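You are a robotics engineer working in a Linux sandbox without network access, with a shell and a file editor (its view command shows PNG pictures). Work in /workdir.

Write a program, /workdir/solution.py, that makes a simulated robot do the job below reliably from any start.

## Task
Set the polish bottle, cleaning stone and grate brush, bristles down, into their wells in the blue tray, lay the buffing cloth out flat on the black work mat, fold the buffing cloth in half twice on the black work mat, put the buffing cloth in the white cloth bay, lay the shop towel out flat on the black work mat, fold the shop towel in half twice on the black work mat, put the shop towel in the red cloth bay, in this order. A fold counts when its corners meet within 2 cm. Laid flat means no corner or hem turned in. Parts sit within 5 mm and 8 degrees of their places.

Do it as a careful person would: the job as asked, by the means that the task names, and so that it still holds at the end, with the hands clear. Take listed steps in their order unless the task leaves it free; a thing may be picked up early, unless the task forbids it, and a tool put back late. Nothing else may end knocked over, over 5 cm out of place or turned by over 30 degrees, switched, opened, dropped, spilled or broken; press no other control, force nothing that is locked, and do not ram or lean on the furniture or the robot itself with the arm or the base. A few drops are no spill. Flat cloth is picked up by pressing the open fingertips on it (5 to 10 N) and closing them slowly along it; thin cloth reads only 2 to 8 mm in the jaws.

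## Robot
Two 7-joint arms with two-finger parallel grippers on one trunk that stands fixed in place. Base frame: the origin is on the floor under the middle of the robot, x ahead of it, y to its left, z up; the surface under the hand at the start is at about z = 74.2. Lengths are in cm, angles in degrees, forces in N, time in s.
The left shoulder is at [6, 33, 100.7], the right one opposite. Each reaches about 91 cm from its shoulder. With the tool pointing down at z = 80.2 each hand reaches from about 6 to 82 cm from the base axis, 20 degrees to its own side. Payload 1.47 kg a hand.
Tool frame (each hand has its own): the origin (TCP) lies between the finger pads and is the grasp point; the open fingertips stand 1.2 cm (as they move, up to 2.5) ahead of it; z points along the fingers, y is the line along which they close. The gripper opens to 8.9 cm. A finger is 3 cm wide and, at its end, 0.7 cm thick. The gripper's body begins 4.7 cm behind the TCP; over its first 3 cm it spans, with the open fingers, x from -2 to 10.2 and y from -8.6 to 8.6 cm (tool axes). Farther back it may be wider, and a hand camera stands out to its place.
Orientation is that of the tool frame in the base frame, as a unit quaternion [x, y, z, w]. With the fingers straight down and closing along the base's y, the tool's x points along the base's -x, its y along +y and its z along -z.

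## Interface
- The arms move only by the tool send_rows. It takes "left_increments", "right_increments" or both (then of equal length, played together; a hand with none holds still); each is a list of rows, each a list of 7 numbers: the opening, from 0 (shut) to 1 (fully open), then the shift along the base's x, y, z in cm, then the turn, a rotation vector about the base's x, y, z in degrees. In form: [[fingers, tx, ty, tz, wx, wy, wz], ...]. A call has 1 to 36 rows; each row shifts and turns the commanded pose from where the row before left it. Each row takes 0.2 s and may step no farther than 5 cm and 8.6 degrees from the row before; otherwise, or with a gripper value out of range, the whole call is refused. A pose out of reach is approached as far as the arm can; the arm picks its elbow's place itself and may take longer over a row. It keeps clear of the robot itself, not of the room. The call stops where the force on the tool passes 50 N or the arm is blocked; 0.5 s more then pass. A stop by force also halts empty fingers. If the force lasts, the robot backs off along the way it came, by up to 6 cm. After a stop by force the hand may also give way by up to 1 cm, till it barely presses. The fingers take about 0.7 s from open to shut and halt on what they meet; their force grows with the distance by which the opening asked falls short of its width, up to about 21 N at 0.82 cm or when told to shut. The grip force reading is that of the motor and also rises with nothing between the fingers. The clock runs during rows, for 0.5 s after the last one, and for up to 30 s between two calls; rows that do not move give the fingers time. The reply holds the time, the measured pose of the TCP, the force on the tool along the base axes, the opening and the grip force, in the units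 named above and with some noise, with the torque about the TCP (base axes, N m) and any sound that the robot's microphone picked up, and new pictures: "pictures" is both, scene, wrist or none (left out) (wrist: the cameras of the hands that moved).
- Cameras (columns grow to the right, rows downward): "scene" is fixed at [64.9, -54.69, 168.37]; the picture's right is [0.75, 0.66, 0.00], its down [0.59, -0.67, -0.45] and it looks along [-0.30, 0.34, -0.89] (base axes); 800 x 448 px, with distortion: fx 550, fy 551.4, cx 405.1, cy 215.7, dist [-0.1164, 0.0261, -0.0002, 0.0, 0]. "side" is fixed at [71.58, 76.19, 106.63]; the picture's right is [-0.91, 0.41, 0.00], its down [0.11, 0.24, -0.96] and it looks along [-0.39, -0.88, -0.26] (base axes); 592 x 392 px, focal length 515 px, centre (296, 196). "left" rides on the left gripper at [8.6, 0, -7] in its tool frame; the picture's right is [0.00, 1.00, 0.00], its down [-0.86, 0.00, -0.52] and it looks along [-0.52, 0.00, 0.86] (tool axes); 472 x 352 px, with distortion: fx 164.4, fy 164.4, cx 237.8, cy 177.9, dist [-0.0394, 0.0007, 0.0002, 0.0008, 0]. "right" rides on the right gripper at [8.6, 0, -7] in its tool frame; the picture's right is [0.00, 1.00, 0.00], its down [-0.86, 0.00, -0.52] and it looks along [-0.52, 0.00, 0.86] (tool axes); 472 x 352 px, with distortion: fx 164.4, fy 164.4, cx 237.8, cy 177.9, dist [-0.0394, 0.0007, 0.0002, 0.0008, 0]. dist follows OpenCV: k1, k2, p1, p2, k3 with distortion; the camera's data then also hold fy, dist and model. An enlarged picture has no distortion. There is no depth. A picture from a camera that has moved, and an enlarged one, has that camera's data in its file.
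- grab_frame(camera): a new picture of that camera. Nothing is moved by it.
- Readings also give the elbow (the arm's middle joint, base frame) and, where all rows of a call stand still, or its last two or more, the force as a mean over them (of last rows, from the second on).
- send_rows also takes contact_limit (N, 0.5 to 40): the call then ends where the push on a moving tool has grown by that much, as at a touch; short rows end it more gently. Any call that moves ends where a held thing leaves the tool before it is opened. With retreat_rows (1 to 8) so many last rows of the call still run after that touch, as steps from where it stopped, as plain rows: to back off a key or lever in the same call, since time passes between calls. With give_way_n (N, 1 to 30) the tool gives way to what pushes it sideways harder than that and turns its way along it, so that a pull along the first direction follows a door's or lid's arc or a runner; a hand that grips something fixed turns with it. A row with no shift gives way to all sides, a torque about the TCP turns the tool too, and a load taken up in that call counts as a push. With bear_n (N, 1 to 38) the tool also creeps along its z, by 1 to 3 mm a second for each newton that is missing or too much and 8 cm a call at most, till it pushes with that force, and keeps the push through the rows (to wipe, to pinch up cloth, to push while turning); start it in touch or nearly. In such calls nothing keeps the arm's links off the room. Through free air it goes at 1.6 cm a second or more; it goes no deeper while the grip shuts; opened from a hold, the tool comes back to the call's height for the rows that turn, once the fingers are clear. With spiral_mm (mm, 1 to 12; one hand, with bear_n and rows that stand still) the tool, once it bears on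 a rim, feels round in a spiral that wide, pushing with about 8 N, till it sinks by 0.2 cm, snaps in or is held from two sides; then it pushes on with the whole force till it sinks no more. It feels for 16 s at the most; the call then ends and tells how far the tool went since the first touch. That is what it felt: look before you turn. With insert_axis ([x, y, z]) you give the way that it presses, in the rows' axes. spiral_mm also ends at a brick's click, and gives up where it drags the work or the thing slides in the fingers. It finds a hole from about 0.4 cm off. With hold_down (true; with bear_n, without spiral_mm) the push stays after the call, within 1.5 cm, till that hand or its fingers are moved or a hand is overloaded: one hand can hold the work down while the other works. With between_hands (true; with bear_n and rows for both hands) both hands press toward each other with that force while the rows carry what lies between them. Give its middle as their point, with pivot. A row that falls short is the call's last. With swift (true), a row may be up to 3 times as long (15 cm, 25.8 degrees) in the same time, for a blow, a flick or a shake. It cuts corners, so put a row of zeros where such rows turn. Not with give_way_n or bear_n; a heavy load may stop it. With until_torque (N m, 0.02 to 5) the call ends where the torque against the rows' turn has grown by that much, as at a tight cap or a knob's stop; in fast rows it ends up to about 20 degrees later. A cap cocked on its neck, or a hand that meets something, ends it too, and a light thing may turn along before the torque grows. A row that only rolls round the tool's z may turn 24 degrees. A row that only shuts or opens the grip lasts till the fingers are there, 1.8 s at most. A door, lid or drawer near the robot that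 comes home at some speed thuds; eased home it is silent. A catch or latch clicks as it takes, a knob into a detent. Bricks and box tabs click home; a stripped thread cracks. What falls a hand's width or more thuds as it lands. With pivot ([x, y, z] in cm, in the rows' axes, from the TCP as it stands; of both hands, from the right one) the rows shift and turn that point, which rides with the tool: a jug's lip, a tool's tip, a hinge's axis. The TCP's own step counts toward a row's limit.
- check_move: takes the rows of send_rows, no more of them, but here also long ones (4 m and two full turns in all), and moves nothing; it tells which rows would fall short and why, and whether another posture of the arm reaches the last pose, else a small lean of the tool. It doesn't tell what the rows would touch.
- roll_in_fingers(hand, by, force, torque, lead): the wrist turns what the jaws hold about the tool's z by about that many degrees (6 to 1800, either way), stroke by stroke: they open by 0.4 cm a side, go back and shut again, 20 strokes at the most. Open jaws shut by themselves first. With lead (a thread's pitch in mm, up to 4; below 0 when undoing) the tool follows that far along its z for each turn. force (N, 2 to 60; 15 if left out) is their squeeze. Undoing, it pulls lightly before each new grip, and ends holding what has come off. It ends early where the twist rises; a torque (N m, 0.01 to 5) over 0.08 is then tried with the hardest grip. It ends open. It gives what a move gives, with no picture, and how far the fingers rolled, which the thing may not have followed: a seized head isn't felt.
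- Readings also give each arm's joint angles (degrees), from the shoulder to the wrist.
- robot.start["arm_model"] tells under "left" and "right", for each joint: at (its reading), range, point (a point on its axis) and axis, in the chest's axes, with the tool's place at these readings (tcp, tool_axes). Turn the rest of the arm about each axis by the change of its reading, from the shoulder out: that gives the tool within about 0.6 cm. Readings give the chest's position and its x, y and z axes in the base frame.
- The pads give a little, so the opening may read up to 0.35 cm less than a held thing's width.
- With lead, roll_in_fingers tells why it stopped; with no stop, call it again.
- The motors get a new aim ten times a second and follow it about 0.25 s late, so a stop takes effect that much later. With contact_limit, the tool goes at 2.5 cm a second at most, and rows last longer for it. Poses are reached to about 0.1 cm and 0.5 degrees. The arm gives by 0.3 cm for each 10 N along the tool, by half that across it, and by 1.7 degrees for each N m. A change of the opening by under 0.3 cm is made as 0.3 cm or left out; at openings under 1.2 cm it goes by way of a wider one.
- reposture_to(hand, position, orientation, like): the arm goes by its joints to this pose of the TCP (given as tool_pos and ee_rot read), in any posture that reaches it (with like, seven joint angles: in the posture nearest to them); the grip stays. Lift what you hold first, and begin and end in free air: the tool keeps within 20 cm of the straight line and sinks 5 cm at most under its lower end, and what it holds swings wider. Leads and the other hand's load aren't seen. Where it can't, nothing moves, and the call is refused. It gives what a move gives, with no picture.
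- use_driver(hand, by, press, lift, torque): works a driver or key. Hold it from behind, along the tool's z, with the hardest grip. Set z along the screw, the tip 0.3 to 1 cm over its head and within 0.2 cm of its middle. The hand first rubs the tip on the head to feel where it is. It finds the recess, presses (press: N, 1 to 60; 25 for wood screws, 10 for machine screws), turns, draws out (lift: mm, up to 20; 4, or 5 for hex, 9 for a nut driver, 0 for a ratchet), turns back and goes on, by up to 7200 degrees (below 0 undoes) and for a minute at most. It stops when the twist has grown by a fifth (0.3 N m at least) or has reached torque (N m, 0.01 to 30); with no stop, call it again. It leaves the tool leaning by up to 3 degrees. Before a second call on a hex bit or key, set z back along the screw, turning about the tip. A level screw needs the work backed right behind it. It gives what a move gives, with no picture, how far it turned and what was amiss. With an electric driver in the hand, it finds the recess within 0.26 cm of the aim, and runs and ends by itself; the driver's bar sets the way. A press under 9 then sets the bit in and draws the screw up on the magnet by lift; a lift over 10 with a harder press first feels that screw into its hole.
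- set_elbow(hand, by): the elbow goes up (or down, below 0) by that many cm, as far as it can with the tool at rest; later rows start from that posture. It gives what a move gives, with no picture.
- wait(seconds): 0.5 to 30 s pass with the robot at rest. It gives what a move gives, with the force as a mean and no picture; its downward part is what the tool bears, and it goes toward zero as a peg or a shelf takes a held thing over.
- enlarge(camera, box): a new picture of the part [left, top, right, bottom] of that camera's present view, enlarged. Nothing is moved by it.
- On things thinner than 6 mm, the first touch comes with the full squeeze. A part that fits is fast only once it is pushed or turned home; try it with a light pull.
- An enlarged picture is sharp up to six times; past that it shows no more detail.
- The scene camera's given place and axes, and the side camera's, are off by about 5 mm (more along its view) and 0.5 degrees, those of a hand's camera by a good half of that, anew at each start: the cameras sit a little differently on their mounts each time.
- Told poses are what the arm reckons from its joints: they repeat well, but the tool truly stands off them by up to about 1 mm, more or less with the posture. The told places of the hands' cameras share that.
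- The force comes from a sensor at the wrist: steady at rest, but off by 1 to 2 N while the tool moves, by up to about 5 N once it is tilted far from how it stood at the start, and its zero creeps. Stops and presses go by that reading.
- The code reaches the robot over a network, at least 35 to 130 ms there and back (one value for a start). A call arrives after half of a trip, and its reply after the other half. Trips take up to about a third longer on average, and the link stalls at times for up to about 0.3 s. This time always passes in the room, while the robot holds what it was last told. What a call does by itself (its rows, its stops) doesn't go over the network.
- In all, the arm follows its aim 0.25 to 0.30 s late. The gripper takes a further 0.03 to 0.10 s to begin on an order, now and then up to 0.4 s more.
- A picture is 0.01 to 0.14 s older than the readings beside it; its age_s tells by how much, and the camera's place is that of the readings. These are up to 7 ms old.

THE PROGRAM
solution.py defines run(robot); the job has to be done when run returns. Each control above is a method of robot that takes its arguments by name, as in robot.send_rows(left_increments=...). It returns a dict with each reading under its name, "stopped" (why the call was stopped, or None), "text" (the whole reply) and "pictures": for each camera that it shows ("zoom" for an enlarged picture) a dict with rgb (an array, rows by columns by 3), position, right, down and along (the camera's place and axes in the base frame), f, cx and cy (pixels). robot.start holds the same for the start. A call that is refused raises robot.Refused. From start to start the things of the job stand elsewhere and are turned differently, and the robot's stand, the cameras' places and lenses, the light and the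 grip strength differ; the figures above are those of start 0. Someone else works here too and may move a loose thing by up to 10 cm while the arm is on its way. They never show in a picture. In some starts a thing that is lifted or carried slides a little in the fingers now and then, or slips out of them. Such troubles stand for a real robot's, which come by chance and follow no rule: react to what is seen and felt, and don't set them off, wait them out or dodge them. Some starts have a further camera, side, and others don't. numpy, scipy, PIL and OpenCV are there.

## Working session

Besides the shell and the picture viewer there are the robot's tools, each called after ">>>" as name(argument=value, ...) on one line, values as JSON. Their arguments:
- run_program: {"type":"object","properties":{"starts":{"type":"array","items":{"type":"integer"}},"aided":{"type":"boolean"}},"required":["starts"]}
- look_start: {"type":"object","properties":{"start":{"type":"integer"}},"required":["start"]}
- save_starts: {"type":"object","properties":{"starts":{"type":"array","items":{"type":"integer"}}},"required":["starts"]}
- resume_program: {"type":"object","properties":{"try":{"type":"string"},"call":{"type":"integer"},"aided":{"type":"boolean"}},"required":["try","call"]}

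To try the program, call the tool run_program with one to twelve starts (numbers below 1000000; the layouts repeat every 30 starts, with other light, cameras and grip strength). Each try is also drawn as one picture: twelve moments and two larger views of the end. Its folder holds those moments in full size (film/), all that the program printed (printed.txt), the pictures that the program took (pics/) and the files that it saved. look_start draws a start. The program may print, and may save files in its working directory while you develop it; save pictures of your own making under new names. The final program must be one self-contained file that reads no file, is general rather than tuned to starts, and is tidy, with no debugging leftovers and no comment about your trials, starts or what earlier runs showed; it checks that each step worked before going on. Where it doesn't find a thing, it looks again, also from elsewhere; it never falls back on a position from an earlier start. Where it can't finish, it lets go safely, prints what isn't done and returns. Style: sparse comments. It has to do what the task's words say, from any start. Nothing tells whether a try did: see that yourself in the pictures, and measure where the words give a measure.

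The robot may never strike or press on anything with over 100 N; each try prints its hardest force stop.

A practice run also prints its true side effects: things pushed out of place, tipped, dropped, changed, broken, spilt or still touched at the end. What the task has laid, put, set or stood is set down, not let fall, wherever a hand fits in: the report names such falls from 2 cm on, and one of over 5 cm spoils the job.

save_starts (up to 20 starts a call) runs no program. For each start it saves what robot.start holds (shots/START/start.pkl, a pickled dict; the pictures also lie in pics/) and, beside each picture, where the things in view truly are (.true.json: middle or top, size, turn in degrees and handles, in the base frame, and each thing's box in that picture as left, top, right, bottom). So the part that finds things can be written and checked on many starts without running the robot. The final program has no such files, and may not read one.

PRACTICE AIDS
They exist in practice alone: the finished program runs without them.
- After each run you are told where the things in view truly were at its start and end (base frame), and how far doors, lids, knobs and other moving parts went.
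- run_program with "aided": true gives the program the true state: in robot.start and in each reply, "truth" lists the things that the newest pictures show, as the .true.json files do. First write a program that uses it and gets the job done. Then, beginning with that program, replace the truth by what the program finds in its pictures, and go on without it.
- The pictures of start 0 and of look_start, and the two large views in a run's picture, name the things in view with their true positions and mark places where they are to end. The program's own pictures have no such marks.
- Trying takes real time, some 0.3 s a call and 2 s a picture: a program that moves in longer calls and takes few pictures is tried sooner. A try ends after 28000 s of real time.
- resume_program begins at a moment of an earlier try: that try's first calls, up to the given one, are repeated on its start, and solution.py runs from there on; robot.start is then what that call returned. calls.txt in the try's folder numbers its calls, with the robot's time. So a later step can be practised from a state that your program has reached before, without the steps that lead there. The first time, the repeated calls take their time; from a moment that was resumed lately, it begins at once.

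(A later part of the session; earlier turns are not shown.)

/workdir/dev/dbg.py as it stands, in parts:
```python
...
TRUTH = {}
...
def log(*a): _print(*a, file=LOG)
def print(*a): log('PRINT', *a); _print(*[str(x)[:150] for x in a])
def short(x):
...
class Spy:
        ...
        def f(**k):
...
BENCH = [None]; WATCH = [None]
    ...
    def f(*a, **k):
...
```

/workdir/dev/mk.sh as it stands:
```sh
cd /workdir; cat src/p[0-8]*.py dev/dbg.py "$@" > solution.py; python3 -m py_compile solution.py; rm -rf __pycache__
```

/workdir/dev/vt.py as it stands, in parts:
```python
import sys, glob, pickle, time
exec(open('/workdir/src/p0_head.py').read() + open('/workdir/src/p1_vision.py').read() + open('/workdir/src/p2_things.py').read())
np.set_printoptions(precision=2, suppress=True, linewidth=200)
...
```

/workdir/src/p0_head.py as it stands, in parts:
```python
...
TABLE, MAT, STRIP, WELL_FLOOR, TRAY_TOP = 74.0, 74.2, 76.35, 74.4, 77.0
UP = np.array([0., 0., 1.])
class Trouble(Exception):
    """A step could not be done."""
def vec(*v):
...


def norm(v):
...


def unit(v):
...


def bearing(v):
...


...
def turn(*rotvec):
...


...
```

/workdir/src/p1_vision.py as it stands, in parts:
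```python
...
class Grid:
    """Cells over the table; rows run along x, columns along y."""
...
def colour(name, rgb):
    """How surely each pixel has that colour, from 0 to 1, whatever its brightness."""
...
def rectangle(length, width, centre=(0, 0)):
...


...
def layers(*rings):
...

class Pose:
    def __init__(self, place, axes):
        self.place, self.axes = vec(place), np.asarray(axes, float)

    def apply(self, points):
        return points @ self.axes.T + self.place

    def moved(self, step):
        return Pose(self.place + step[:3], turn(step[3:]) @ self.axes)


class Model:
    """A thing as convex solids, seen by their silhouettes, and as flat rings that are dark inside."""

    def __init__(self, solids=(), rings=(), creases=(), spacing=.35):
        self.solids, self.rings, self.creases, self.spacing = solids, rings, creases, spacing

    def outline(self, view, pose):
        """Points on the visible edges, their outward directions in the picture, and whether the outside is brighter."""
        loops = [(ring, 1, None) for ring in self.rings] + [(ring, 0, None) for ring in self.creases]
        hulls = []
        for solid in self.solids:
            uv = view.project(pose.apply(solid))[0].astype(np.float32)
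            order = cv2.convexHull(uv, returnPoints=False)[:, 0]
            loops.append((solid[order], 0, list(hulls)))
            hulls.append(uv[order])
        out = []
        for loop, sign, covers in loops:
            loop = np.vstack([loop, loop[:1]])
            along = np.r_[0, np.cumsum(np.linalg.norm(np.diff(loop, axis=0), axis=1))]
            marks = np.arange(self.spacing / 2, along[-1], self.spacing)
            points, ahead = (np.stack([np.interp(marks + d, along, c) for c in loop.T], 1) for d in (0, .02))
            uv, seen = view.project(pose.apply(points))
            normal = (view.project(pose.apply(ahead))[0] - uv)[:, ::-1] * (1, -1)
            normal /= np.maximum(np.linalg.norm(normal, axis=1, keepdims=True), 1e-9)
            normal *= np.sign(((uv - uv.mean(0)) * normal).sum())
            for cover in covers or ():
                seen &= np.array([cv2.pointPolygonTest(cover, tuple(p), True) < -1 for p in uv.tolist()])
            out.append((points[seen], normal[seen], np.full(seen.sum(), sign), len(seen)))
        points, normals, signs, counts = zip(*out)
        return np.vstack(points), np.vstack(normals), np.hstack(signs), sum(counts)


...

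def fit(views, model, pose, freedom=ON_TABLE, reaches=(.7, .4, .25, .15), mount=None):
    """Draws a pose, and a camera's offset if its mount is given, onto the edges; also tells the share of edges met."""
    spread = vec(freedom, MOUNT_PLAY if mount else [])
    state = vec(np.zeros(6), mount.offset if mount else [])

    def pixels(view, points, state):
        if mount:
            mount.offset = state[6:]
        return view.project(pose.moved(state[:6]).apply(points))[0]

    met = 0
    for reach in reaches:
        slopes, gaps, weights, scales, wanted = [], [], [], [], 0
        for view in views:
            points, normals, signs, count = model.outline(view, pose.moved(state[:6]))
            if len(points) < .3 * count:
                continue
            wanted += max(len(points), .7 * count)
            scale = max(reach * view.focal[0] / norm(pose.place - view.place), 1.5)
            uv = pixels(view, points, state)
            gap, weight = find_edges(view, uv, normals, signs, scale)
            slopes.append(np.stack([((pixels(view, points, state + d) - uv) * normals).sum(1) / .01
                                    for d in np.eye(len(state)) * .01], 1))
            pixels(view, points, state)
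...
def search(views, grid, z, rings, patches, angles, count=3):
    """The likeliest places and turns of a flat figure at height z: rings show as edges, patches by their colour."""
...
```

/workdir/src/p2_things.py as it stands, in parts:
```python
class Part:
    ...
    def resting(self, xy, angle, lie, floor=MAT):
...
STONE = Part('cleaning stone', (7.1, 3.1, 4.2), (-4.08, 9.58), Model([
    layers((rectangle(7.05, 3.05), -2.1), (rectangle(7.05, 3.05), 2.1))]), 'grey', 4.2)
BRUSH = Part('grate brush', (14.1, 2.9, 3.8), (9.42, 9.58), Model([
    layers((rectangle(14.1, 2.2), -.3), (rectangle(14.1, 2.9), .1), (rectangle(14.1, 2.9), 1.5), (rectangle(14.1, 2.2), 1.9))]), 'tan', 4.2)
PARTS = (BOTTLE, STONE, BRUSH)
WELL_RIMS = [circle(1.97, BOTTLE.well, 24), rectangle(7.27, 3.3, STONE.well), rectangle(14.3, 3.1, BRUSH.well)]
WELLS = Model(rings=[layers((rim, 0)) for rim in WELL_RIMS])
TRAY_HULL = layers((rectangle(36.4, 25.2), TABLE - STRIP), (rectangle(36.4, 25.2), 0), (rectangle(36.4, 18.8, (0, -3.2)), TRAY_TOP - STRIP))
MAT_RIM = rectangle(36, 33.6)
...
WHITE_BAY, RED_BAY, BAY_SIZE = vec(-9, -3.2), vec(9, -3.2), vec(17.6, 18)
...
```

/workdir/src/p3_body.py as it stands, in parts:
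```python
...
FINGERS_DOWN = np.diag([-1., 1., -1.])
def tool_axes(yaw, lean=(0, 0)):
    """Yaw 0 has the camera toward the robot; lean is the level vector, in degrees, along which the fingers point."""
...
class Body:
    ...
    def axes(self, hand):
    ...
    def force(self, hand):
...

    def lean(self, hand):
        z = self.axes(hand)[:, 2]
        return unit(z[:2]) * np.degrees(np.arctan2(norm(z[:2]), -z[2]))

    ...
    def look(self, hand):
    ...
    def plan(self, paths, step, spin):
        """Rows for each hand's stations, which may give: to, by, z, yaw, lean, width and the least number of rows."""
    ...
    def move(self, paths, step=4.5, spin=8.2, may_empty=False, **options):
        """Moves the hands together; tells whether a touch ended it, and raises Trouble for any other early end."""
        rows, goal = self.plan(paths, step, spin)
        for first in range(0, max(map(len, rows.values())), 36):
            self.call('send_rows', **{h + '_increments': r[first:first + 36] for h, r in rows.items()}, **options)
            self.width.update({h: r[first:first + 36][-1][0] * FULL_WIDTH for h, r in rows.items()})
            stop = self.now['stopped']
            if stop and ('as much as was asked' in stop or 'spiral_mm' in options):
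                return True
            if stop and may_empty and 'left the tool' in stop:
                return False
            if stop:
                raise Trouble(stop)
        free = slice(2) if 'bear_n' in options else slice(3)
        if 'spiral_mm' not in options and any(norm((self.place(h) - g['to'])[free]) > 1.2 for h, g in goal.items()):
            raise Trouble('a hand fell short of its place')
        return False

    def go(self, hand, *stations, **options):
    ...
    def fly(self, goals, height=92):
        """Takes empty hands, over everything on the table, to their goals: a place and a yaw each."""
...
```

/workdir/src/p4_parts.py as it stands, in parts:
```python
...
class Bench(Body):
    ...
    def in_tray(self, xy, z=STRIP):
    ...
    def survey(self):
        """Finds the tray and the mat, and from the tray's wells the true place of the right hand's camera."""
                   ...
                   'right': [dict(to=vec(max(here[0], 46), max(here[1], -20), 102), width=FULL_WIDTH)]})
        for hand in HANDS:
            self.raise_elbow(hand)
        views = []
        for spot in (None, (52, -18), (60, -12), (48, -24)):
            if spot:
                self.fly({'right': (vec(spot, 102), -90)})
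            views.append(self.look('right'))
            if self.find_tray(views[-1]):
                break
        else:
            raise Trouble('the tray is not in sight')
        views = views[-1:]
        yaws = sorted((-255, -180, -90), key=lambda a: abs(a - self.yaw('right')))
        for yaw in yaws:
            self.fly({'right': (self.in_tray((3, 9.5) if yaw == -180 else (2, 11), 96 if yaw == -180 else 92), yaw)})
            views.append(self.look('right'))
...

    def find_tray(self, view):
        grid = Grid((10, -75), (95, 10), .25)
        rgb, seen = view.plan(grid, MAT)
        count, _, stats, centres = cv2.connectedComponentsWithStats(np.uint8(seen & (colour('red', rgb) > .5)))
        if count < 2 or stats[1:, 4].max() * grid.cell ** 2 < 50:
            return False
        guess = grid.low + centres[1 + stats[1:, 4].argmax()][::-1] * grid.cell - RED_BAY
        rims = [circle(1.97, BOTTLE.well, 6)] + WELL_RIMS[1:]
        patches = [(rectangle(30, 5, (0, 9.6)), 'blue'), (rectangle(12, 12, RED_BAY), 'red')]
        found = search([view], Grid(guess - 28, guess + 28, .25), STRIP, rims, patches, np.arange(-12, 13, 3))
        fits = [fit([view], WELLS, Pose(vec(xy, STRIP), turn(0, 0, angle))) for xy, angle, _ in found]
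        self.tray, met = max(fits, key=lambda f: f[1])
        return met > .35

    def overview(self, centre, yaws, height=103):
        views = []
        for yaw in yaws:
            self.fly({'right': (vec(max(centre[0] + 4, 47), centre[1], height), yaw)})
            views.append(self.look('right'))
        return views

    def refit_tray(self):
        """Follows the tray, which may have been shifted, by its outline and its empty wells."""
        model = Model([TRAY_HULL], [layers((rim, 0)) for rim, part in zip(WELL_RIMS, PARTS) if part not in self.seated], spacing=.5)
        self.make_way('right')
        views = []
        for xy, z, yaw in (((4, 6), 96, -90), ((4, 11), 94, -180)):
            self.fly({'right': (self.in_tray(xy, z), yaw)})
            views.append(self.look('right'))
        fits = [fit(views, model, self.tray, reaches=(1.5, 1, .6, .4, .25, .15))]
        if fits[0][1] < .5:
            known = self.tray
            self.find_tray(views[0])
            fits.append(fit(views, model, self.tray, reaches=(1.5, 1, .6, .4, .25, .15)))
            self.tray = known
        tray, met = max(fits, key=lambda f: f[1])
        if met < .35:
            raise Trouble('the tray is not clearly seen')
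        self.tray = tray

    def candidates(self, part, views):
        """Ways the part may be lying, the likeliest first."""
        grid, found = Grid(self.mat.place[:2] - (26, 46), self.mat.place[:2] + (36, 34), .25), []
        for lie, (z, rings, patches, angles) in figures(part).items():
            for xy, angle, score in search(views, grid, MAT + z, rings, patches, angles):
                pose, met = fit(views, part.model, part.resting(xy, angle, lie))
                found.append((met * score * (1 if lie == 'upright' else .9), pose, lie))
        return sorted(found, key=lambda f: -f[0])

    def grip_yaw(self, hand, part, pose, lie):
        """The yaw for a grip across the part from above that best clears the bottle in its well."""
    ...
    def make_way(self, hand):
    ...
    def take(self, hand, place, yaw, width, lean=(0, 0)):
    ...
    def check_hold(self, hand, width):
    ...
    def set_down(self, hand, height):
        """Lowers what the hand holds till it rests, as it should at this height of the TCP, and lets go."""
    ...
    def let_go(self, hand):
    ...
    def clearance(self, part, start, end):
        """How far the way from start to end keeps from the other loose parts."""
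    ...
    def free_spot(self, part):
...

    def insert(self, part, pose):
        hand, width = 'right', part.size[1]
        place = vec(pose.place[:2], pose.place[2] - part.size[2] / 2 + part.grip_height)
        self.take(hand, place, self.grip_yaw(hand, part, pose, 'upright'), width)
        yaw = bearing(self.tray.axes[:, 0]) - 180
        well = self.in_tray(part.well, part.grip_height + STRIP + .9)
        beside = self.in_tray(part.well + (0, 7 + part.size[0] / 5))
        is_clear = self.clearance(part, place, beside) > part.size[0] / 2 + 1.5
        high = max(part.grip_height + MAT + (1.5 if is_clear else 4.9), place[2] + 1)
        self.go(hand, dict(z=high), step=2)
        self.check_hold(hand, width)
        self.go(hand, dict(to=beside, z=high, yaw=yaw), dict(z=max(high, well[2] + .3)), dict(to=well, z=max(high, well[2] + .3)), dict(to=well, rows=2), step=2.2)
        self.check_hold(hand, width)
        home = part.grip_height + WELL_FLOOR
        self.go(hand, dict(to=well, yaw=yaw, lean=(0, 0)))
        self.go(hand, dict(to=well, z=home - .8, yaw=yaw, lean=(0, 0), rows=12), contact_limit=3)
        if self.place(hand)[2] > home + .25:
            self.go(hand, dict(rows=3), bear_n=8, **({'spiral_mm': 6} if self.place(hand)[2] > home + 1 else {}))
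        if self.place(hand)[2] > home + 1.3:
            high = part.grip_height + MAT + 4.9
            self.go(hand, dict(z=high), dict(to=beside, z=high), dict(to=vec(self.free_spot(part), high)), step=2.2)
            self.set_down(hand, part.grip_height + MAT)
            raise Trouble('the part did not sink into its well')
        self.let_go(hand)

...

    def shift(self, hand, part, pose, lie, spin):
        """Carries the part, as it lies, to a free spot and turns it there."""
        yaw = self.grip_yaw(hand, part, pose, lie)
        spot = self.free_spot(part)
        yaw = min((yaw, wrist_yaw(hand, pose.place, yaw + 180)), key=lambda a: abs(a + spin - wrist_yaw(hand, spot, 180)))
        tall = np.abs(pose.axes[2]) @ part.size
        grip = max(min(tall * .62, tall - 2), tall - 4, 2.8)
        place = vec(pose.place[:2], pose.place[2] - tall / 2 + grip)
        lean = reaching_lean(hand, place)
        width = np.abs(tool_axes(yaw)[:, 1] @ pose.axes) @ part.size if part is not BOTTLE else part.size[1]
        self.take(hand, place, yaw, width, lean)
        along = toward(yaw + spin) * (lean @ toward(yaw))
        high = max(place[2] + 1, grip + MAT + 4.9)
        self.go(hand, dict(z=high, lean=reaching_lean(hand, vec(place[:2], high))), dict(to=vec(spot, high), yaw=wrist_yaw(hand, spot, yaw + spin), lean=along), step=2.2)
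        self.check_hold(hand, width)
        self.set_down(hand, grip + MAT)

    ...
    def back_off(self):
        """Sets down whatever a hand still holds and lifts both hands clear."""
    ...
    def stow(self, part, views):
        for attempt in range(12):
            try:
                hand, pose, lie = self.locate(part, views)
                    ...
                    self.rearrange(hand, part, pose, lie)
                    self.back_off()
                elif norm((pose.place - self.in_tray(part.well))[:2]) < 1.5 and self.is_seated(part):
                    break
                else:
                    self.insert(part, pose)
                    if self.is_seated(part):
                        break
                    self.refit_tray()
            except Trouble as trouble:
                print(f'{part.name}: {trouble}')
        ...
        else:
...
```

View /workdir/view/m.png

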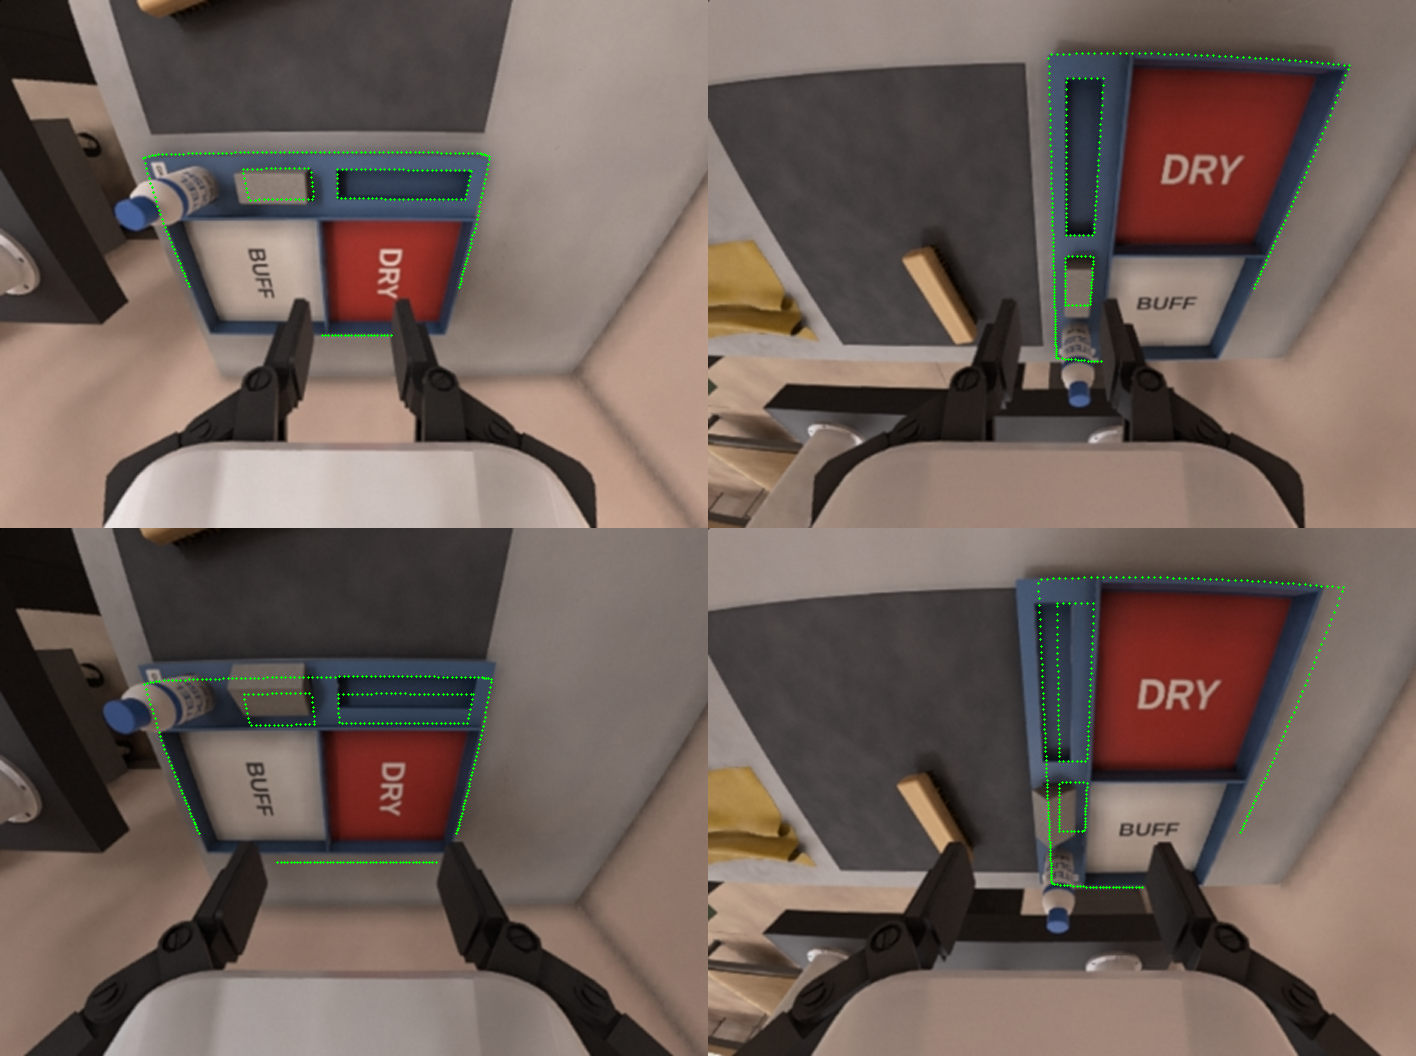

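```bash
cd /workdir && python3 - <<'E'
p = open('src/p1_vision.py').read()
p = p.replace('''    """A thing as convex solids, seen by their silhouettes, and as flat rings that are dark inside."""

    def __init__(self, solids=(), rings=(), creases=(), spacing=.35):
        self.solids, self.rings, self.creases, self.spacing = solids, rings, creases, spacing

    def outline(self, view, pose):
        """Points on the visible edges, their outward directions in the picture, and whether the outside is brighter."""
        loops = [(ring, 1, None) for ring in self.rings] + [(ring, 0, None) for ring in self.creases]
''', '''    """A thing as convex solids, seen by their silhouettes, as faces of a box, and as flat rings that are dark inside."""

    def __init__(self, solids=(), rings=(), faces=(), spacing=.35):
        self.solids, self.rings, self.faces, self.spacing = solids, rings, faces, spacing

    def outline(self, view, pose, floor=0):
        """Points on the visible edges, their outward directions in the picture, and whether the outside is brighter."""
        eye = (view.place - pose.place) @ pose.axes
        loops = [(ring, 1, None) for ring in self.rings]
        loops += [(face, 0, None) for face in self.faces if unit(eye - face.mean(0)) @ unit(face.mean(0)) > .15]
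''')
p = p.replace('''            out.append((points[seen], normal[seen], np.full(seen.sum(), sign), len(seen)))
''', '''            above = pose.apply(points)[:, 2] > floor
            seen &= above
            out.append((points[seen], normal[seen], np.full(seen.sum(), sign), above.sum()))
''')
p = p.replace("reaches=(.7, .4, .25, .15), mount=None):", "reaches=(.7, .4, .25, .15), mount=None, floor=0):")
p = p.replace("model.outline(view, pose.moved(state[:6]))", "model.outline(view, pose.moved(state[:6]), floor)")
p = p.replace("            if len(points) < .3 * count:", "            if len(points) <= .2 * count:")
p = p.replace('''class Pose:
''', '''def box_faces(*size):
    square = layers((rectangle(1, 1), .5))
    return [np.roll(square * (1, 1, side), k, 1) * size for k in range(3) for side in (1, -1)]


class Pose:
''')
open('src/p1_vision.py', 'w').write(p)

p = open('src/p2_things.py').read()
p = p.replace('''Model([
    layers((rectangle(7.05, 3.05), -2.1), (rectangle(7.05, 3.05), 2.1))]), 'grey', 4.2)''', '''Model(faces=box_faces(7.05, 3.05, 4.2)), 'grey', 4.2)''')
open('src/p2_things.py', 'w').write(p)

p = open('src/p3_body.py').read()
p = p.replace("if stop and ('as much as was asked' in stop or 'spiral_mm' in options):", "if stop and 'as much as was asked' in stop:")
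p = p.replace("if 'spiral_mm' not in options and any(", "if any(")
p = p.replace('''    def lean(self, hand):
''', '''    def wrench(self, hand):
        return vec(self.force(hand), vec(self.now[hand + '_wrist_torque']) * 100)

    def lean(self, hand):
''')
open('src/p3_body.py', 'w').write(p)

p = open('src/p4_parts.py').read()
a, b = p.index("    def find_tray(self"), p.index("    def overview(self")
p = p[:a] + '''    def tray_model(self, busy=()):
        return Model([TRAY_HULL], [layers((rim, 0)) for rim, part in zip(WELL_RIMS, PARTS) if part not in self.seated + list(busy)], spacing=.5)

    def find_tray(self, views, busy=()):
        """Looks for the tray round its red bay; the wells of busy parts may be filled."""
        grid = Grid((10, -75), (95, 10), .25)
        rgb, seen = views[0].plan(grid, MAT)
        count, _, stats, centres = cv2.connectedComponentsWithStats(np.uint8(seen & (colour('red', rgb) > .5)))
        if count < 2 or stats[1:, 4].max() * grid.cell ** 2 < 50:
            return False
        guess = grid.low + centres[1 + stats[1:, 4].argmax()][::-1] * grid.cell - RED_BAY
        patches = [(rectangle(34, 5.5, (0, 9.6)), 'blue'), (rectangle(14, 14, RED_BAY), 'red')]
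        found = search(views, Grid(guess - 30, guess + 30, .25), STRIP + .2, [TRAY_RIM], patches, np.arange(-21, 22, 3))
        poses = [Pose(vec(xy, STRIP), turn(0, 0, angle)) for xy, angle, _ in found] + ([self.tray] if self.tray else [])
        tray, met = max((fit(views, self.tray_model(busy), pose, reaches=(1, .6, .4, .25, .15)) for pose in poses), key=lambda f: f[1])
        if met > .4:
            self.tray = tray
        return met > .4

''' + p[b:]
p = p.replace("if self.find_tray(views[-1]):", "if self.find_tray(views[-1:]):")
a, b = p.index("    def refit_tray(self"), p.index("    def candidates(self")
p = p[:a] + '''    def refit_tray(self, busy=()):
        """Follows the tray, which may have been shifted."""
        self.make_way('right')
        views = []
        for xy, z, yaw in (((4, 6), 96, -90), ((4, 11), 94, -180)):
            self.fly({'right': (self.in_tray(xy, z), yaw)})
            views.append(self.look('right'))
        if not self.find_tray(views, busy) and not self.find_tray(self.overview(self.in_tray((4, 12))[:2], (-90, -180), 100), busy):
            raise Trouble('the tray is not clearly seen')
        return views

''' + p[b:]
a, b = p.index("    def insert(self"), p.index("    def shift(self")
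p = p[:a] + '''    def in_hand(self, hand, part, held):
        """The pose of the part in the tool's frame, in which it may have slid, and the picture that shows it."""
        view, tool = self.look(hand), Pose(self.place(hand), self.axes(hand))
        guesses = [Pose(tool.apply(held.place) - slide * UP, tool.axes @ held.axes) for slide in (0, .7, 1.4, 2.1)]
        along, across = np.abs(tool.axes[:, 0]), np.abs(tool.axes[:, 1])
        freedom = vec(.25 * along + .4 * UP + .02, 2 * across + .1)
        pose, met = max((fit([view], part.model, guess, freedom, (.4, .25, .15, .1)) for guess in guesses), key=lambda f: f[1])
        return Pose((pose.place - tool.place) @ tool.axes, tool.axes.T @ pose.axes) if met > .3 else held, view

    def feel_into_well(self, hand, above, home):
        """Lowers the held part; where it lands on the rim, it is tried again a little away from the point that bears."""
        yaw, aim = self.yaw(hand), vec(above)
        for _ in range(8):
            self.go(hand, dict(to=aim, yaw=yaw, lean=(0, 0)), dict(rows=3))
            free = self.wrench(hand)
            self.go(hand, dict(to=aim, z=home - .8, yaw=yaw, lean=(0, 0), rows=10), contact_limit=3)
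            self.go(hand, dict(rows=5), bear_n=5)
            if self.place(hand)[2] < home + .9:
                return True
            fx, fy, fz, tx, ty, _ = self.wrench(hand) - free
            depth = self.place(hand)[2] - STRIP
            rest = vec(-ty - depth * fx, tx - depth * fy) / max(fz, 2)
            log('rest', rest, fz)
            aim = vec(aim[:2] - .13 * np.clip(rest / .8, -1, 1), self.place(hand)[2] + .4)
            self.go(hand, dict(z=aim[2]))
        return False

    def insert(self, part, pose):
        hand, width = 'right', part.size[1]
        place = vec(pose.place[:2], pose.place[2] - part.size[2] / 2 + part.grip_height)
        self.take(hand, place, self.grip_yaw(hand, part, pose, 'upright'), width)
        held = Pose((0, 0, part.grip_height - part.size[2] / 2), FINGERS_DOWN)
        yaw = bearing(self.tray.axes[:, 0]) - 180
        beside = self.in_tray(part.well + (0, 7 + part.size[0] / 5), part.grip_height + STRIP + 2.6)
        is_clear = self.clearance(part, place, beside) > part.size[0] / 2 + 1.5
        high = max(part.grip_height + MAT + (2.5 if is_clear else 4.9), place[2] + 3 * (self.tray_gap(place) < part.size[0] / 2))
        self.go(hand, dict(z=high), step=2)
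        self.check_hold(hand, width)
        self.go(hand, dict(to=beside, z=high, yaw=yaw), dict(to=beside, rows=2), dict(to=self.in_tray(part.well, beside[2])), step=2.2)
        self.check_hold(hand, width)
        held, view = self.in_hand(hand, part, held)
        log('held', short(held), Rotation.from_matrix(FINGERS_DOWN @ held.axes).as_rotvec(degrees=True), 'true', (vec(TRUTH[part.name]['centre']) - self.place(hand)) @ self.axes(hand) if TRUTH else '')
        foot = tool_axes(yaw) @ held.apply(vec(0, 0, -part.size[2] / 2))
        above = self.in_tray(part.well, STRIP + .7) - foot + ERR
        if not self.feel_into_well(hand, above, WELL_FLOOR - foot[2]):
            high = MAT + 4.9 - foot[2]
            self.go(hand, dict(z=high), dict(to=beside, z=high), dict(to=vec(self.free_spot(part), high)), step=2.2)
            self.set_down(hand, MAT - foot[2])
            raise Trouble('the part did not sink into its well')
        self.let_go(hand)

    def tray_gap(self, place):
        return (np.abs((place - self.tray.place) @ self.tray.axes)[:2] - TRAY_RIM[0]).max()

    def is_seated(self, part):
        views = self.refit_tray([part])
        home = part.resting(self.in_tray(part.well)[:2], bearing(self.tray.axes[:, 0]), 'upright', WELL_FLOOR)
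        pose, met = fit(views, part.model, home, vec(1, 1, 1, 3, 3, 3), (.5, .3, .2, .15), floor=STRIP + .3)
        log('seat', pose.place - home.place, met, Rotation.from_matrix(pose.axes @ home.axes.T).as_rotvec(degrees=True))
        return met > .4 and norm(pose.place - home.place) < .4

''' + p[b:]
p = p.replace('''                    if self.is_seated(part):
                        break
                    self.refit_tray()
''', '''                    if self.is_seated(part):
                        break
''').replace('''                self.back_off()
                self.refit_tray()
''', '''                self.back_off()
                self.refit_tray([part])
''')
open('src/p4_parts.py', 'w').write(p)
p = open('src/p2_things.py').read()
p = p.replace("TRAY_HULL = layers((rectangle(36.4, 25.2), TABLE - STRIP), (rectangle(36.4, 25.2), 0),", "TRAY_RIM = rectangle(36.4, 25.2)\nTRAY_HULL = layers((TRAY_RIM, TABLE - STRIP), (TRAY_RIM, 0),")
open('src/p2_things.py', 'w').write(p)
E
cat > dev/r1.py <<'E'
ERR = np.zeros(3)
def run(robot):
    b = Bench(Spy(robot)); BENCH[0] = b
    rng = np.random.default_rng(int(robot.start['left_tool_pos'][0] * 100))
    try:
        views = b.survey(); log('tray', short(b.tray), 'mat', short(b.mat), b.mounts['right'].offset)
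        for part in PARTS:
            ERR[:2] = rng.uniform(-.3, .3, 2); log('ERR', ERR); b.stow(part, views)
    except Exception: print(traceback.format_exc()[-150:]); log(traceback.format_exc())
E
sh dev/mk.sh dev/r1.py
```

```text
(no output)
```

>>> run_program(starts=[0,3,6,14,35], aided=true)

```text
start 0: the program ran to its end; ended at 268 s after 191 calls; force stops 0; side effects: none; picture: runs/052_start0/film.png
truly, at the start (base frame, cm): polish bottle middle [46.0, -0.5, 80.1], turned 168.0 degrees; cleaning stone middle [33.0, -6.5, 76.3], turned -17.0 degrees; grate brush middle [51.1, -21.3, 76.1], turned -60.0 degrees; buffing cloth middle [29.9, 26.3, 74.5], its own corners [[19.6, 39.8, 74.1], [20.8, 13.5, 74.1], [39.4, 12.4, 74.1], [40.0, 38.9, 74.1]], 64% lying open; black work mat top [40.6, -11.1, 74.2], turned -90.0 degrees; white cloth bay top [31.6, -45.3, 74.3], turned -90.0 degrees; shop towel middle [59.6, 26.7, 74.9], its own corners [[54.1, 40.9, 74.1], [45.8, 15.9, 74.2], [67.5, 12.9, 74.1], [72.2, 38.2, 74.1]], 61% lying open; red cloth bay top [49.6, -45.3, 74.3], turned -90.0 degrees; care kit tray middle [40.6, -42.1, 75.5], turned -90.0 degrees
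truly, at the end (base frame, cm): polish bottle middle [34.3, -32.9, 77.7], turned 48.0 degrees; cleaning stone middle [33.0, -6.5, 76.3], turned -17.0 degrees; grate brush middle [51.1, -21.3, 76.1], turned -60.0 degrees; buffing cloth middle [29.9, 26.3, 74.5], its own corners [[19.6, 39.8, 74.1], [20.8, 13.5, 74.1], [39.4, 12.4, 74.1], [40.0, 38.9, 74.1]], 64% lying open; black work mat top [40.6, -11.1, 74.2], turned -90.0 degrees; white cloth bay top [31.6, -45.3, 74.3], turned -90.0 degrees; shop towel middle [59.6, 26.7, 74.9], its own corners [[54.1, 40.9, 74.1], [45.8, 15.9, 74.2], [67.5, 12.9, 74.1], [72.2, 38.2, 74.1]], 61% lying open; red cloth bay top [49.6, -45.3, 74.3], turned -90.0 degrees; care kit tray middle [40.6, -42.1, 75.5], turned -90.0 degrees
polish bottle: the fingers met something on the way down
polish bottle: the fingers met something on the way down
polish bottle: the fingers met something on the way down
polish bottle: the fingers met something on the way down
polish bottle: the fingers met something on the way down
polish bottle: the fingers met something on the way down
polish bottle: the fingers met something on the way down
polish bottle: the fingers met something on the way down
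polish bottle: the fingers met something on the way down
polish bottle: the fingers met something on the way down
polish bottle: the fingers met something on the way down
le "solution.py", line 847, in stow
    raise Trouble(f'the {part.name} is not in its well')
<run_path>.Trouble: the polish bottle is not in its well

start 3: the program ran to its end; ended at 254 s after 151 calls; force stops 0; side effects: none; picture: runs/052_start3/film.png
truly, at the start (base frame, cm): polish bottle middle [64.3, -3.0, 80.1], turned 178.0 degrees; cleaning stone middle [56.7, 7.2, 76.3], turned 52.0 degrees; grate brush middle [49.4, -6.0, 76.1], turned 103.0 degrees; buffing cloth middle [47.0, 32.6, 74.6], its own corners [[36.5, 46.2, 74.1], [38.3, 19.6, 74.1], [56.9, 19.1, 74.1], [56.5, 45.3, 74.1]], 62% lying open; black work mat top [55.6, -1.1, 74.2], turned -90.0 degrees; white cloth bay top [46.6, -35.3, 74.3], turned -90.0 degrees; shop towel middle [73.2, 37.6, 74.8], its own corners [[62.5, 48.4, 74.1], [64.8, 22.3, 74.1], [86.0, 28.1, 74.1], [80.1, 53.2, 74.1]], 61% lying open; red cloth bay top [64.6, -35.3, 74.3], turned -90.0 degrees; care kit tray middle [55.6, -32.1, 75.5], turned -90.0 degrees
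truly, at the end (base frame, cm): polish bottle middle [42.7, -22.5, 80.3], turned 176.0 degrees; cleaning stone middle [56.7, 7.2, 76.3], turned 52.0 degrees; grate brush middle [49.4, -6.0, 76.1], turned 103.0 degrees; buffing cloth middle [47.0, 32.6, 74.6], its own corners [[36.5, 46.2, 74.1], [38.3, 19.6, 74.1], [56.9, 19.1, 74.1], [56.5, 45.3, 74.1]], 62% lying open; black work mat top [55.6, -1.1, 74.2], turned -90.0 degrees; white cloth bay top [46.6, -35.3, 74.3], turned -90.0 degrees; shop towel middle [73.2, 37.6, 74.8], its own corners [[62.5, 48.4, 74.1], [64.8, 22.3, 74.1], [86.0, 28.1, 74.1], [80.1, 53.2, 74.1]], 61% lying open; red cloth bay top [64.6, -35.3, 74.3], turned -90.0 degrees; care kit tray middle [55.6, -32.1, 75.5], turned -90.0 degrees
cleaning stone: a hand fell short of its place
While backing off: a hand fell short of its place
While backing off: a hand fell short of its place
cleaning stone: a hand fell short of its place
While backing off: a hand fell short of its place
While backing off: a hand fell short of its place
cleaning stone: a hand fell short of its place
While backing off: a hand fell short of its place
While backing off: a hand fell short of its place
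cleaning stone: a hand fell short of its place
While backing off: a hand fell short of its place
While backing off: a hand fell short of its place
cleaning stone: a hand fell short of its place
While backing off: a hand fell short of its place
While backing off: a hand fell short of its place
cleaning stone: a hand fell short of its place
While backing off: a hand fell short of its place
While backing off: a hand fell short of its place
cleaning stone: a hand fell short of its place
While backing off: a hand fell short of its place
While backing off: a hand fell short of its place
cleaning stone: a hand fell short of its place
While backing off: a hand fell short of its place
While backing off: a hand fell short of its place
cleaning stone: a hand fell short of its place
While backing off: a hand fell short of its place
While backing off: a hand fell short of its place
cleaning stone: a hand fell short of its place
While backing off: a hand fell short of its place
While backing off: a hand fell short of its place
cleaning stone: a hand fell short of its place
While backing off: a hand fell short of its place
While backing off: a hand fell short of its place
cleaning stone: a hand fell short of its place
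While backing off: a hand fell short of its place
While backing off: a hand fell short of its place
e "solution.py", line 847, in stow
    raise Trouble(f'the {part.name} is not in its well')
<run_path>.Trouble: the cleaning stone is not in its well

start 6: the program ran to its end; ended at 129 s after 74 calls; force stops 0; side effects: none; picture: runs/052_start6/film.png
truly, at the start (base frame, cm): polish bottle middle [50.9, -1.6, 80.1], turned -151.0 degrees; cleaning stone middle [47.1, -19.4, 76.3], turned -10.0 degrees; grate brush middle [39.1, -3.9, 76.1], turned 59.0 degrees; buffing cloth middle [29.2, 23.2, 74.6], its own corners [[18.3, 36.4, 74.1], [20.6, 10.1, 74.1], [39.4, 9.9, 74.1], [38.6, 36.0, 74.1]], 63% lying open; black work mat top [40.6, -11.1, 74.2], turned -90.0 degrees; white cloth bay top [31.6, -45.3, 74.3], turned -90.0 degrees; shop towel middle [55.6, 21.7, 74.9], its own corners [[47.1, 34.4, 74.1], [44.2, 8.4, 74.1], [66.5, 10.0, 74.1], [65.4, 35.6, 74.1]], 61% lying open; red cloth bay top [49.6, -45.3, 74.3], turned -90.0 degrees; care kit tray middle [40.6, -42.1, 75.5], turned -90.0 degrees
truly, at the end (base frame, cm): polish bottle middle [27.8, -32.6, 80.3], turned -153.0 degrees; cleaning stone middle [36.5, -32.4, 76.5], turned -90.0 degrees; grate brush middle [50.0, -32.3, 76.4], turned 90.0 degrees; buffing cloth middle [29.2, 23.2, 74.6], its own corners [[18.3, 36.4, 74.1], [20.6, 10.1, 74.1], [39.4, 9.9, 74.1], [38.6, 36.0, 74.1]], 63% lying open; black work mat top [40.6, -11.1, 74.2], turned -90.0 degrees; white cloth bay top [31.6, -45.3, 74.3], turned -90.0 degrees; shop towel middle [55.6, 21.7, 74.9], its own corners [[47.1, 34.4, 74.1], [44.2, 8.4, 74.1], [66.5, 10.0, 74.1], [65.4, 35.6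, 74.1]], 61% lying open; red cloth bay top [49.6, -45.3, 74.3], turned -90.0 degrees; care kit tray middle [40.6, -42.1, 75.5], turned -90.0 degrees

start 14: the program ran to its end; ended at 691 s after 446 calls; force stops 0; side effects: none; picture: runs/052_start14/film.png
truly, at the start (base frame, cm): polish bottle middle [48.1, -0.5, 80.1], turned 104.0 degrees; cleaning stone middle [65.7, -17.7, 76.3], turned -140.0 degrees; grate brush middle [50.8, -12.7, 76.1], turned -134.0 degrees; buffing cloth middle [42.0, 27.6, 74.6], its own corners [[31.5, 41.2, 74.1], [33.3, 14.6, 74.1], [51.9, 14.1, 74.1], [51.5, 40.3, 74.1]], 62% lying open; black work mat top [50.6, -6.1, 74.2], turned -90.0 degrees; white cloth bay top [41.6, -40.3, 74.3], turned -90.0 degrees; shop towel middle [67.3, 32.7, 74.9], its own corners [[59.7, 45.9, 74.1], [55.0, 20.2, 74.2], [77.2, 20.3, 74.1], [78.0, 45.9, 74.1]], 61% lying open; red cloth bay top [59.6, -40.3, 74.3], turned -90.0 degrees; care kit tray middle [50.6, -37.1, 75.5], turned -90.0 degrees
truly, at the end (base frame, cm): polish bottle middle [38.4, -34.8, 78.0], turned 75.0 degrees; cleaning stone middle [46.2, -32.9, 76.5], turned -84.0 degrees; grate brush middle [59.6, -31.8, 76.3], turned -84.0 degrees; buffing cloth middle [42.0, 27.6, 74.6], its own corners [[31.5, 41.2, 74.1], [33.3, 14.6, 74.1], [51.9, 14.1, 74.1], [51.5, 40.3, 74.1]], 62% lying open; black work mat top [50.6, -6.1, 74.2], turned -90.0 degrees; white cloth bay top [42.5, -46.2, 74.3], turned -84.0 degrees; shop towel middle [67.3, 32.7, 74.9], its own corners [[59.7, 45.9, 74.1], [55.0, 20.2, 74.2], [77.2, 20.3, 74.1], [78.0, 45.9, 74.1]], 61% lying open; red cloth bay top [60.4, -44.5, 74.3], turned -84.0 degrees; care kit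 tray middle [51.1, -42.2, 75.5], turned -84.0 degrees
polish bottle: the fingers met something on the way down
polish bottle: the fingers met something on the way down
polish bottle: the fingers met something on the way down
polish bottle: the fingers met something on the way down
polish bottle: the fingers met something on the way down
cleaning stone: the part did not sink into its well
cleaning stone: the part did not sink into its well
cleaning stone: the part did not sink into its well
cleaning stone: the part did not sink into its well

start 35: the program ran to its end; ended at 216 s after 128 calls; force stops 0; side effects: none; picture: runs/052_start35/film.png
truly, at the start (base frame, cm): polish bottle middle [43.4, 4.6, 80.1], turned 37.0 degrees; cleaning stone middle [28.2, -13.1, 76.3], turned -147.0 degrees; grate brush middle [45.6, -7.5, 76.1], turned 125.0 degrees; buffing cloth middle [30.2, 28.8, 74.6], its own corners [[19.6, 42.2, 74.1], [21.3, 15.9, 74.1], [40.1, 15.3, 74.1], [39.9, 41.4, 74.1]], 63% lying open; black work mat top [40.6, -6.1, 74.2], turned -90.0 degrees; white cloth bay top [31.6, -40.3, 74.3], turned -90.0 degrees; shop towel middle [58.7, 27.5, 74.8], its own corners [[49.0, 39.3, 74.1], [48.8, 13.2, 74.1], [70.7, 16.9, 74.1], [67.1, 42.4, 74.1]], 60% lying open; red cloth bay top [49.6, -40.3, 74.3], turned -90.0 degrees; care kit tray middle [40.6, -37.1, 75.5], turned -90.0 degrees
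truly, at the end (base frame, cm): polish bottle middle [29.8, -27.2, 80.7], turned 50.0 degrees; cleaning stone middle [28.2, -13.1, 76.3], turned -147.0 degrees; grate brush middle [45.6, -7.5, 76.1], turned 125.0 degrees; buffing cloth middle [30.2, 28.8, 74.6], its own corners [[19.6, 42.2, 74.1], [21.3, 15.9, 74.1], [40.1, 15.3, 74.1], [39.9, 41.4, 74.1]], 63% lying open; black work mat top [40.6, -6.1, 74.2], turned -90.0 degrees; white cloth bay top [31.6, -40.3, 74.3], turned -90.0 degrees; shop towel middle [58.7, 27.5, 74.8], its own corners [[49.0, 39.3, 74.1], [48.8, 13.2, 74.1], [70.7, 16.9, 74.1], [67.1, 42.4, 74.1]], 60% lying open; red cloth bay top [49.6, -40.3, 74.3], turned -90.0 degrees; care kit tray middle [40.6, -37.1, 75.5], turned -90.0 degrees
polish bottle: the polish bottle is not to be found
polish bottle: a hand fell short of its place
polish bottle: a hand fell short of its place
polish bottle: a hand fell short of its place
While backing off: a hand fell short of its place
While backing off: a hand fell short of its place
polish bottle: a hand fell short of its place
polish bottle: a hand fell short of its place
polish bottle: a hand fell short of its place
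polish bottle: a hand fell short of its place
polish bottle: a hand fell short of its place
While backing off: a hand fell short of its place
While backing off: a hand fell short of its place
polish bottle: a hand fell short of its place
While backing off: a hand fell short of its place
While backing off: a hand fell short of its place
polish bottle: a hand fell short of its place
While backing off: a hand fell short of its place
While backing off: a hand fell short of its place
le "solution.py", line 847, in stow
    raise Trouble(f'the {part.name} is not in its well')
<run_path>.Trouble: the polish bottle is not in its well
```

```bash
cd /workdir && for d in runs/052_*; do echo "== $d"; grep "^held\|^rest\|^seat\|^ERR\|PRINT" $d/log.txt | cut -c1-130; done
```

```text
== runs/052_start0
ERR [-0.16  0.11  0.  ]
held <[ 0.09 -0.02  3.43] 180> [-0.03 -0.31  0.  ] true [ 0.01 -0.05  1.46]
seat [0.45 0.08 0.45] 0.5236278531615052 [ 1.5  -0.72  0.03]
PRINT polish bottle: the fingers met something on the way down
PRINT polish bottle: the fingers met something on the way down
seat [0.29 0.27 0.23] 0.5427702114246726 [-0.12  0.42 -0.82]
PRINT polish bottle: the fingers met something on the way down
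PRINT polish bottle: the fingers met something on the way down
PRINT polish bottle: the fingers met something on the way down
PRINT polish bottle: the fingers met something on the way down
PRINT polish bottle: the fingers met something on the way down
PRINT polish bottle: the fingers met something on the way down
PRINT polish bottle: the fingers met something on the way down
PRINT polish bottle: the fingers met something on the way down
PRINT polish bottle: the fingers met something on the way down
PRINT le "solution.py", line 847, in stow
== runs/052_start14
ERR [ 0.16 -0.29  0.  ]
held <[ 0.29 -0.02  3.71] -180> [-0.02  1.52 -0.  ] true [ 0.01 -0.03  1.39]
seat [ 0.34 -0.07  0.5 ] 0.767268220704833 [-0.14  0.37  0.85]
seat [ 0.39 -0.06  0.47] 0.7925351473173952 [-0.11 -0.03  0.2 ]
PRINT polish bottle: the fingers met something on the way down
seat [ 0.29 -0.07  0.47] 0.7617131026377736 [-0.35  0.42  0.75]
PRINT polish bottle: the fingers met something on the way down
seat [ 0.17 -0.08  0.44] 0.7596119922701512 [-0.49  1.17  1.07]
PRINT polish bottle: the fingers met something on the way down
seat [ 0.23 -0.1   0.44] 0.7630220023826922 [-0.29  0.6   1.11]
PRINT polish bottle: the fingers met something on the way down
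seat [ 0.29 -0.07  0.49] 0.7548167579220159 [-0.32  1.03  0.79]
held <[0.27 0.   3.54] 180> [-0.02  0.45  0.  ] true [ 0.03 -0.06  1.28]
seat [0.17 0.04 0.39] 0.7913614346556036 [-0.2  -0.05  0.82]
seat [0.16 0.05 0.46] 0.7829519453850033 [-0.35  0.31  0.87]
held <[0.35 0.01 3.55] 180> [-0.   0.5  0. ] true [ 0.13 -0.    1.38]
seat [ 0.21 -0.    0.38] 0.7843738430741048 [-0.18  0.1   0.45]
seat [ 0.3  -0.01  0.47] 0.7902170531257086 [-0.14  0.13  0.52]
PRINT polish bottle: the fingers met something on the way down
seat [ 0.14 -0.01  0.42] 0.7772978848207719 [-0.25  0.89  1.2 ]
held <[0.29 0.01 3.62] 180> [0.   0.98 0.  ] true [ 0.03 -0.01  1.33]
seat [ 0.03 -0.04 -0.26] 0.5084019755888513 [-1.05 -2.29 -0.07]
ERR [-0.05  0.17  0.  ]
held <[-0.01  0.    2.03] -180> [-0.01 -1.09 -0.01] true [ 0.08 -0.01  2.05]
rest [6.09 8.98] 0.2999999999999998
rest [-0.85 -0.74] 5.699999999999999
rest [ 2.46 -2.31] 5.2
rest [-3.27  0.34] 5.2
rest [3.39 0.08] 5.3
rest [ 3.24 -0.4 ] 5.0
rest [ 2.35 -0.74] 3.8
rest [ 2.3 -1.3] 4.0
PRINT cleaning stone: the part did not sink into its well
held <[-0.06 -0.01  2.12] 180> [-0.05 -1.59  0.  ] true [ 0.07 -0.03  2.07]
rest [-1.4  -7.16] 2.5
rest [1.61 0.85] 5.699999999999999
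rest [ 3.97 -0.07] 5.199999999999999
rest [ 3.38 -0.04] 4.5
rest [-1.68  0.77] 3.1
rest [-1.57 -1.75] 3.2
rest [-1.63  0.67] 5.4
rest [-1.14  0.2 ] 5.1
PRINT cleaning stone: the part did not sink into its well
held <[ 0.04 -0.02  2.07] 180> [-0.03 -0.39  0.01] true [ 0.09 -0.08  2.1 ]
rest [-1.64 -8.53] 2.3
rest [-0.45 -0.04] 5.3
rest [0.03 1.02] 5.7
rest [-0.65 -0.54] 5.5
rest [0.27 0.22] 3.6
rest [-0.26  0.87] 4.6
rest [ 2.  -3.7] 2.6999999999999997
rest [-1.13  1.5 ] 4.3999999999999995
PRINT cleaning stone: the part did not sink into its well
held <[-0.14 -0.02  2.25] -180> [-0.13 -1.57 -0.  ] true [ 0.02 -0.01  2.13]
rest [-0.66  1.58] 5.6
rest [ 2.17 -0.9 ] 5.1
rest [-3.81  1.19] 3.4
rest [ 2.58 -0.38] 5.300000000000001
rest [0.94 0.46] 5.6000000000000005
rest [-0.76  0.59] 5.2
rest [ 0.33 -1.39] 3.3
rest [-0.19 -0.37] 5.8999999999999995
PRINT cleaning stone: the part did not sink into its well
held <[-0.12 -0.01  2.13] -180> [-0.07 -1.6  -0.01] true [-0.02 -0.05  2.1 ]
rest [ 2.57 -0.11] 3.5
seat [0.02 0.21 0.01] 0.916007995888647 [-0.08 -0.62 -0.19]
ERR [-0.12 -0.02  0.  ]
held <[-0.05 -0.02  2.13] 180> [-0.01 -0.29  0.02] true [-0.04 -0.04  2.36]
seat [ 0.   -0.07  0.15] 0.8417464771379382 [-1.97 -0.15 -0.1 ]
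== runs/052_start3
ERR [-0.07  0.23  0.  ]
held <[0.28 0.02 3.6 ] 180> [0.02 0.03 0.  ] true [0.16 0.08 1.37]
seat [0.12 0.   0.31] 0.7798539675862243 [ 0.67 -0.94  0.03]
ERR [-0.2  -0.25  0.  ]
PRINT cleaning stone: a hand fell short of its place
PRINT While backing off: a hand fell short of its place
PRINT While backing off: a hand fell short of its place
PRINT cleaning stone: a hand fell short of its place
PRINT While backing off: a hand fell short of its place
PRINT While backing off: a hand fell short of its place
PRINT cleaning stone: a hand fell short of its place
PRINT While backing off: a hand fell short of its place
PRINT While backing off: a hand fell short of its place
PRINT cleaning stone: a hand fell short of its place
PRINT While backing off: a hand fell short of its place
PRINT While backing off: a hand fell short of its place
PRINT cleaning stone: a hand fell short of its place
PRINT While backing off: a hand fell short of its place
PRINT While backing off: a hand fell short of its place
PRINT cleaning stone: a hand fell short of its place
PRINT While backing off: a hand fell short of its place
PRINT While backing off: a hand fell short of its place
PRINT cleaning stone: a hand fell short of its place
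PRINT While backing off: a hand fell short of its place
PRINT While backing off: a hand fell short of its place
PRINT cleaning stone: a hand fell short of its place
PRINT While backing off: a hand fell short of its place
PRINT While backing off: a hand fell short of its place
PRINT cleaning stone: a hand fell short of its place
PRINT While backing off: a hand fell short of its place
PRINT While backing off: a hand fell short of its place
PRINT cleaning stone: a hand fell short of its place
PRINT While backing off: a hand fell short of its place
PRINT While backing off: a hand fell short of its place
PRINT cleaning stone: a hand fell short of its place
PRINT While backing off: a hand fell short of its place
PRINT While backing off: a hand fell short of its place
PRINT cleaning stone: a hand fell short of its place
PRINT While backing off: a hand fell short of its place
PRINT While backing off: a hand fell short of its place
PRINT e "solution.py", line 847, in stow
== runs/052_start35
ERR [-0.09 -0.19  0.  ]
held <[0.4  0.01 3.41] 180> [-0.    0.53  0.  ] true [0.15 0.04 1.35]
seat [0.52 0.19 0.39] 0.41197920361172075 [-0.57  1.05 -0.18]
PRINT polish bottle: the polish bottle is not to be found
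PRINT polish bottle: a hand fell short of its place
PRINT polish bottle: a hand fell short of its place
PRINT polish bottle: a hand fell short of its place
PRINT While backing off: a hand fell short of its place
PRINT While backing off: a hand fell short of its place
PRINT polish bottle: a hand fell short of its place
PRINT polish bottle: a hand fell short of its place
PRINT polish bottle: a hand fell short of its place
PRINT polish bottle: a hand fell short of its place
PRINT polish bottle: a hand fell short of its place
PRINT While backing off: a hand fell short of its place
PRINT While backing off: a hand fell short of its place
PRINT polish bottle: a hand fell short of its place
PRINT While backing off: a hand fell short of its place
PRINT While backing off: a hand fell short of its place
PRINT polish bottle: a hand fell short of its place
PRINT While backing off: a hand fell short of its place
PRINT While backing off: a hand fell short of its place
PRINT le "solution.py", line 847, in stow
== runs/052_start6
ERR [ 0.07 -0.17  0.  ]
held <[ 0.15 -0.01  3.73] 180> [-0.02  1.46  0.  ] true [0.02 0.03 1.34]
seat [ 0.25 -0.04  0.24] 0.812397802615634 [ 0.28 -0.98  1.45]
ERR [-0.1   0.17  0.  ]
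held <[-0.21 -0.03  2.21] 180> [ 0.01 -1.42  0.03] true [-0.11  0.01  2.13]
rest [1.7  1.73] 6.4
seat [0.03 0.16 0.06] 0.912575839690139 [ 0.52 -0.43 -0.7 ]
ERR [-0.1   0.18  0.  ]
held <[ 0.08 -0.04  2.09] 180> [0.02 0.35 0.08] true [0.11 0.05 2.25]
seat [ 0.01  0.15 -0.  ] 0.7927834432311711 [-1.85 -0.16 -0.61]
```

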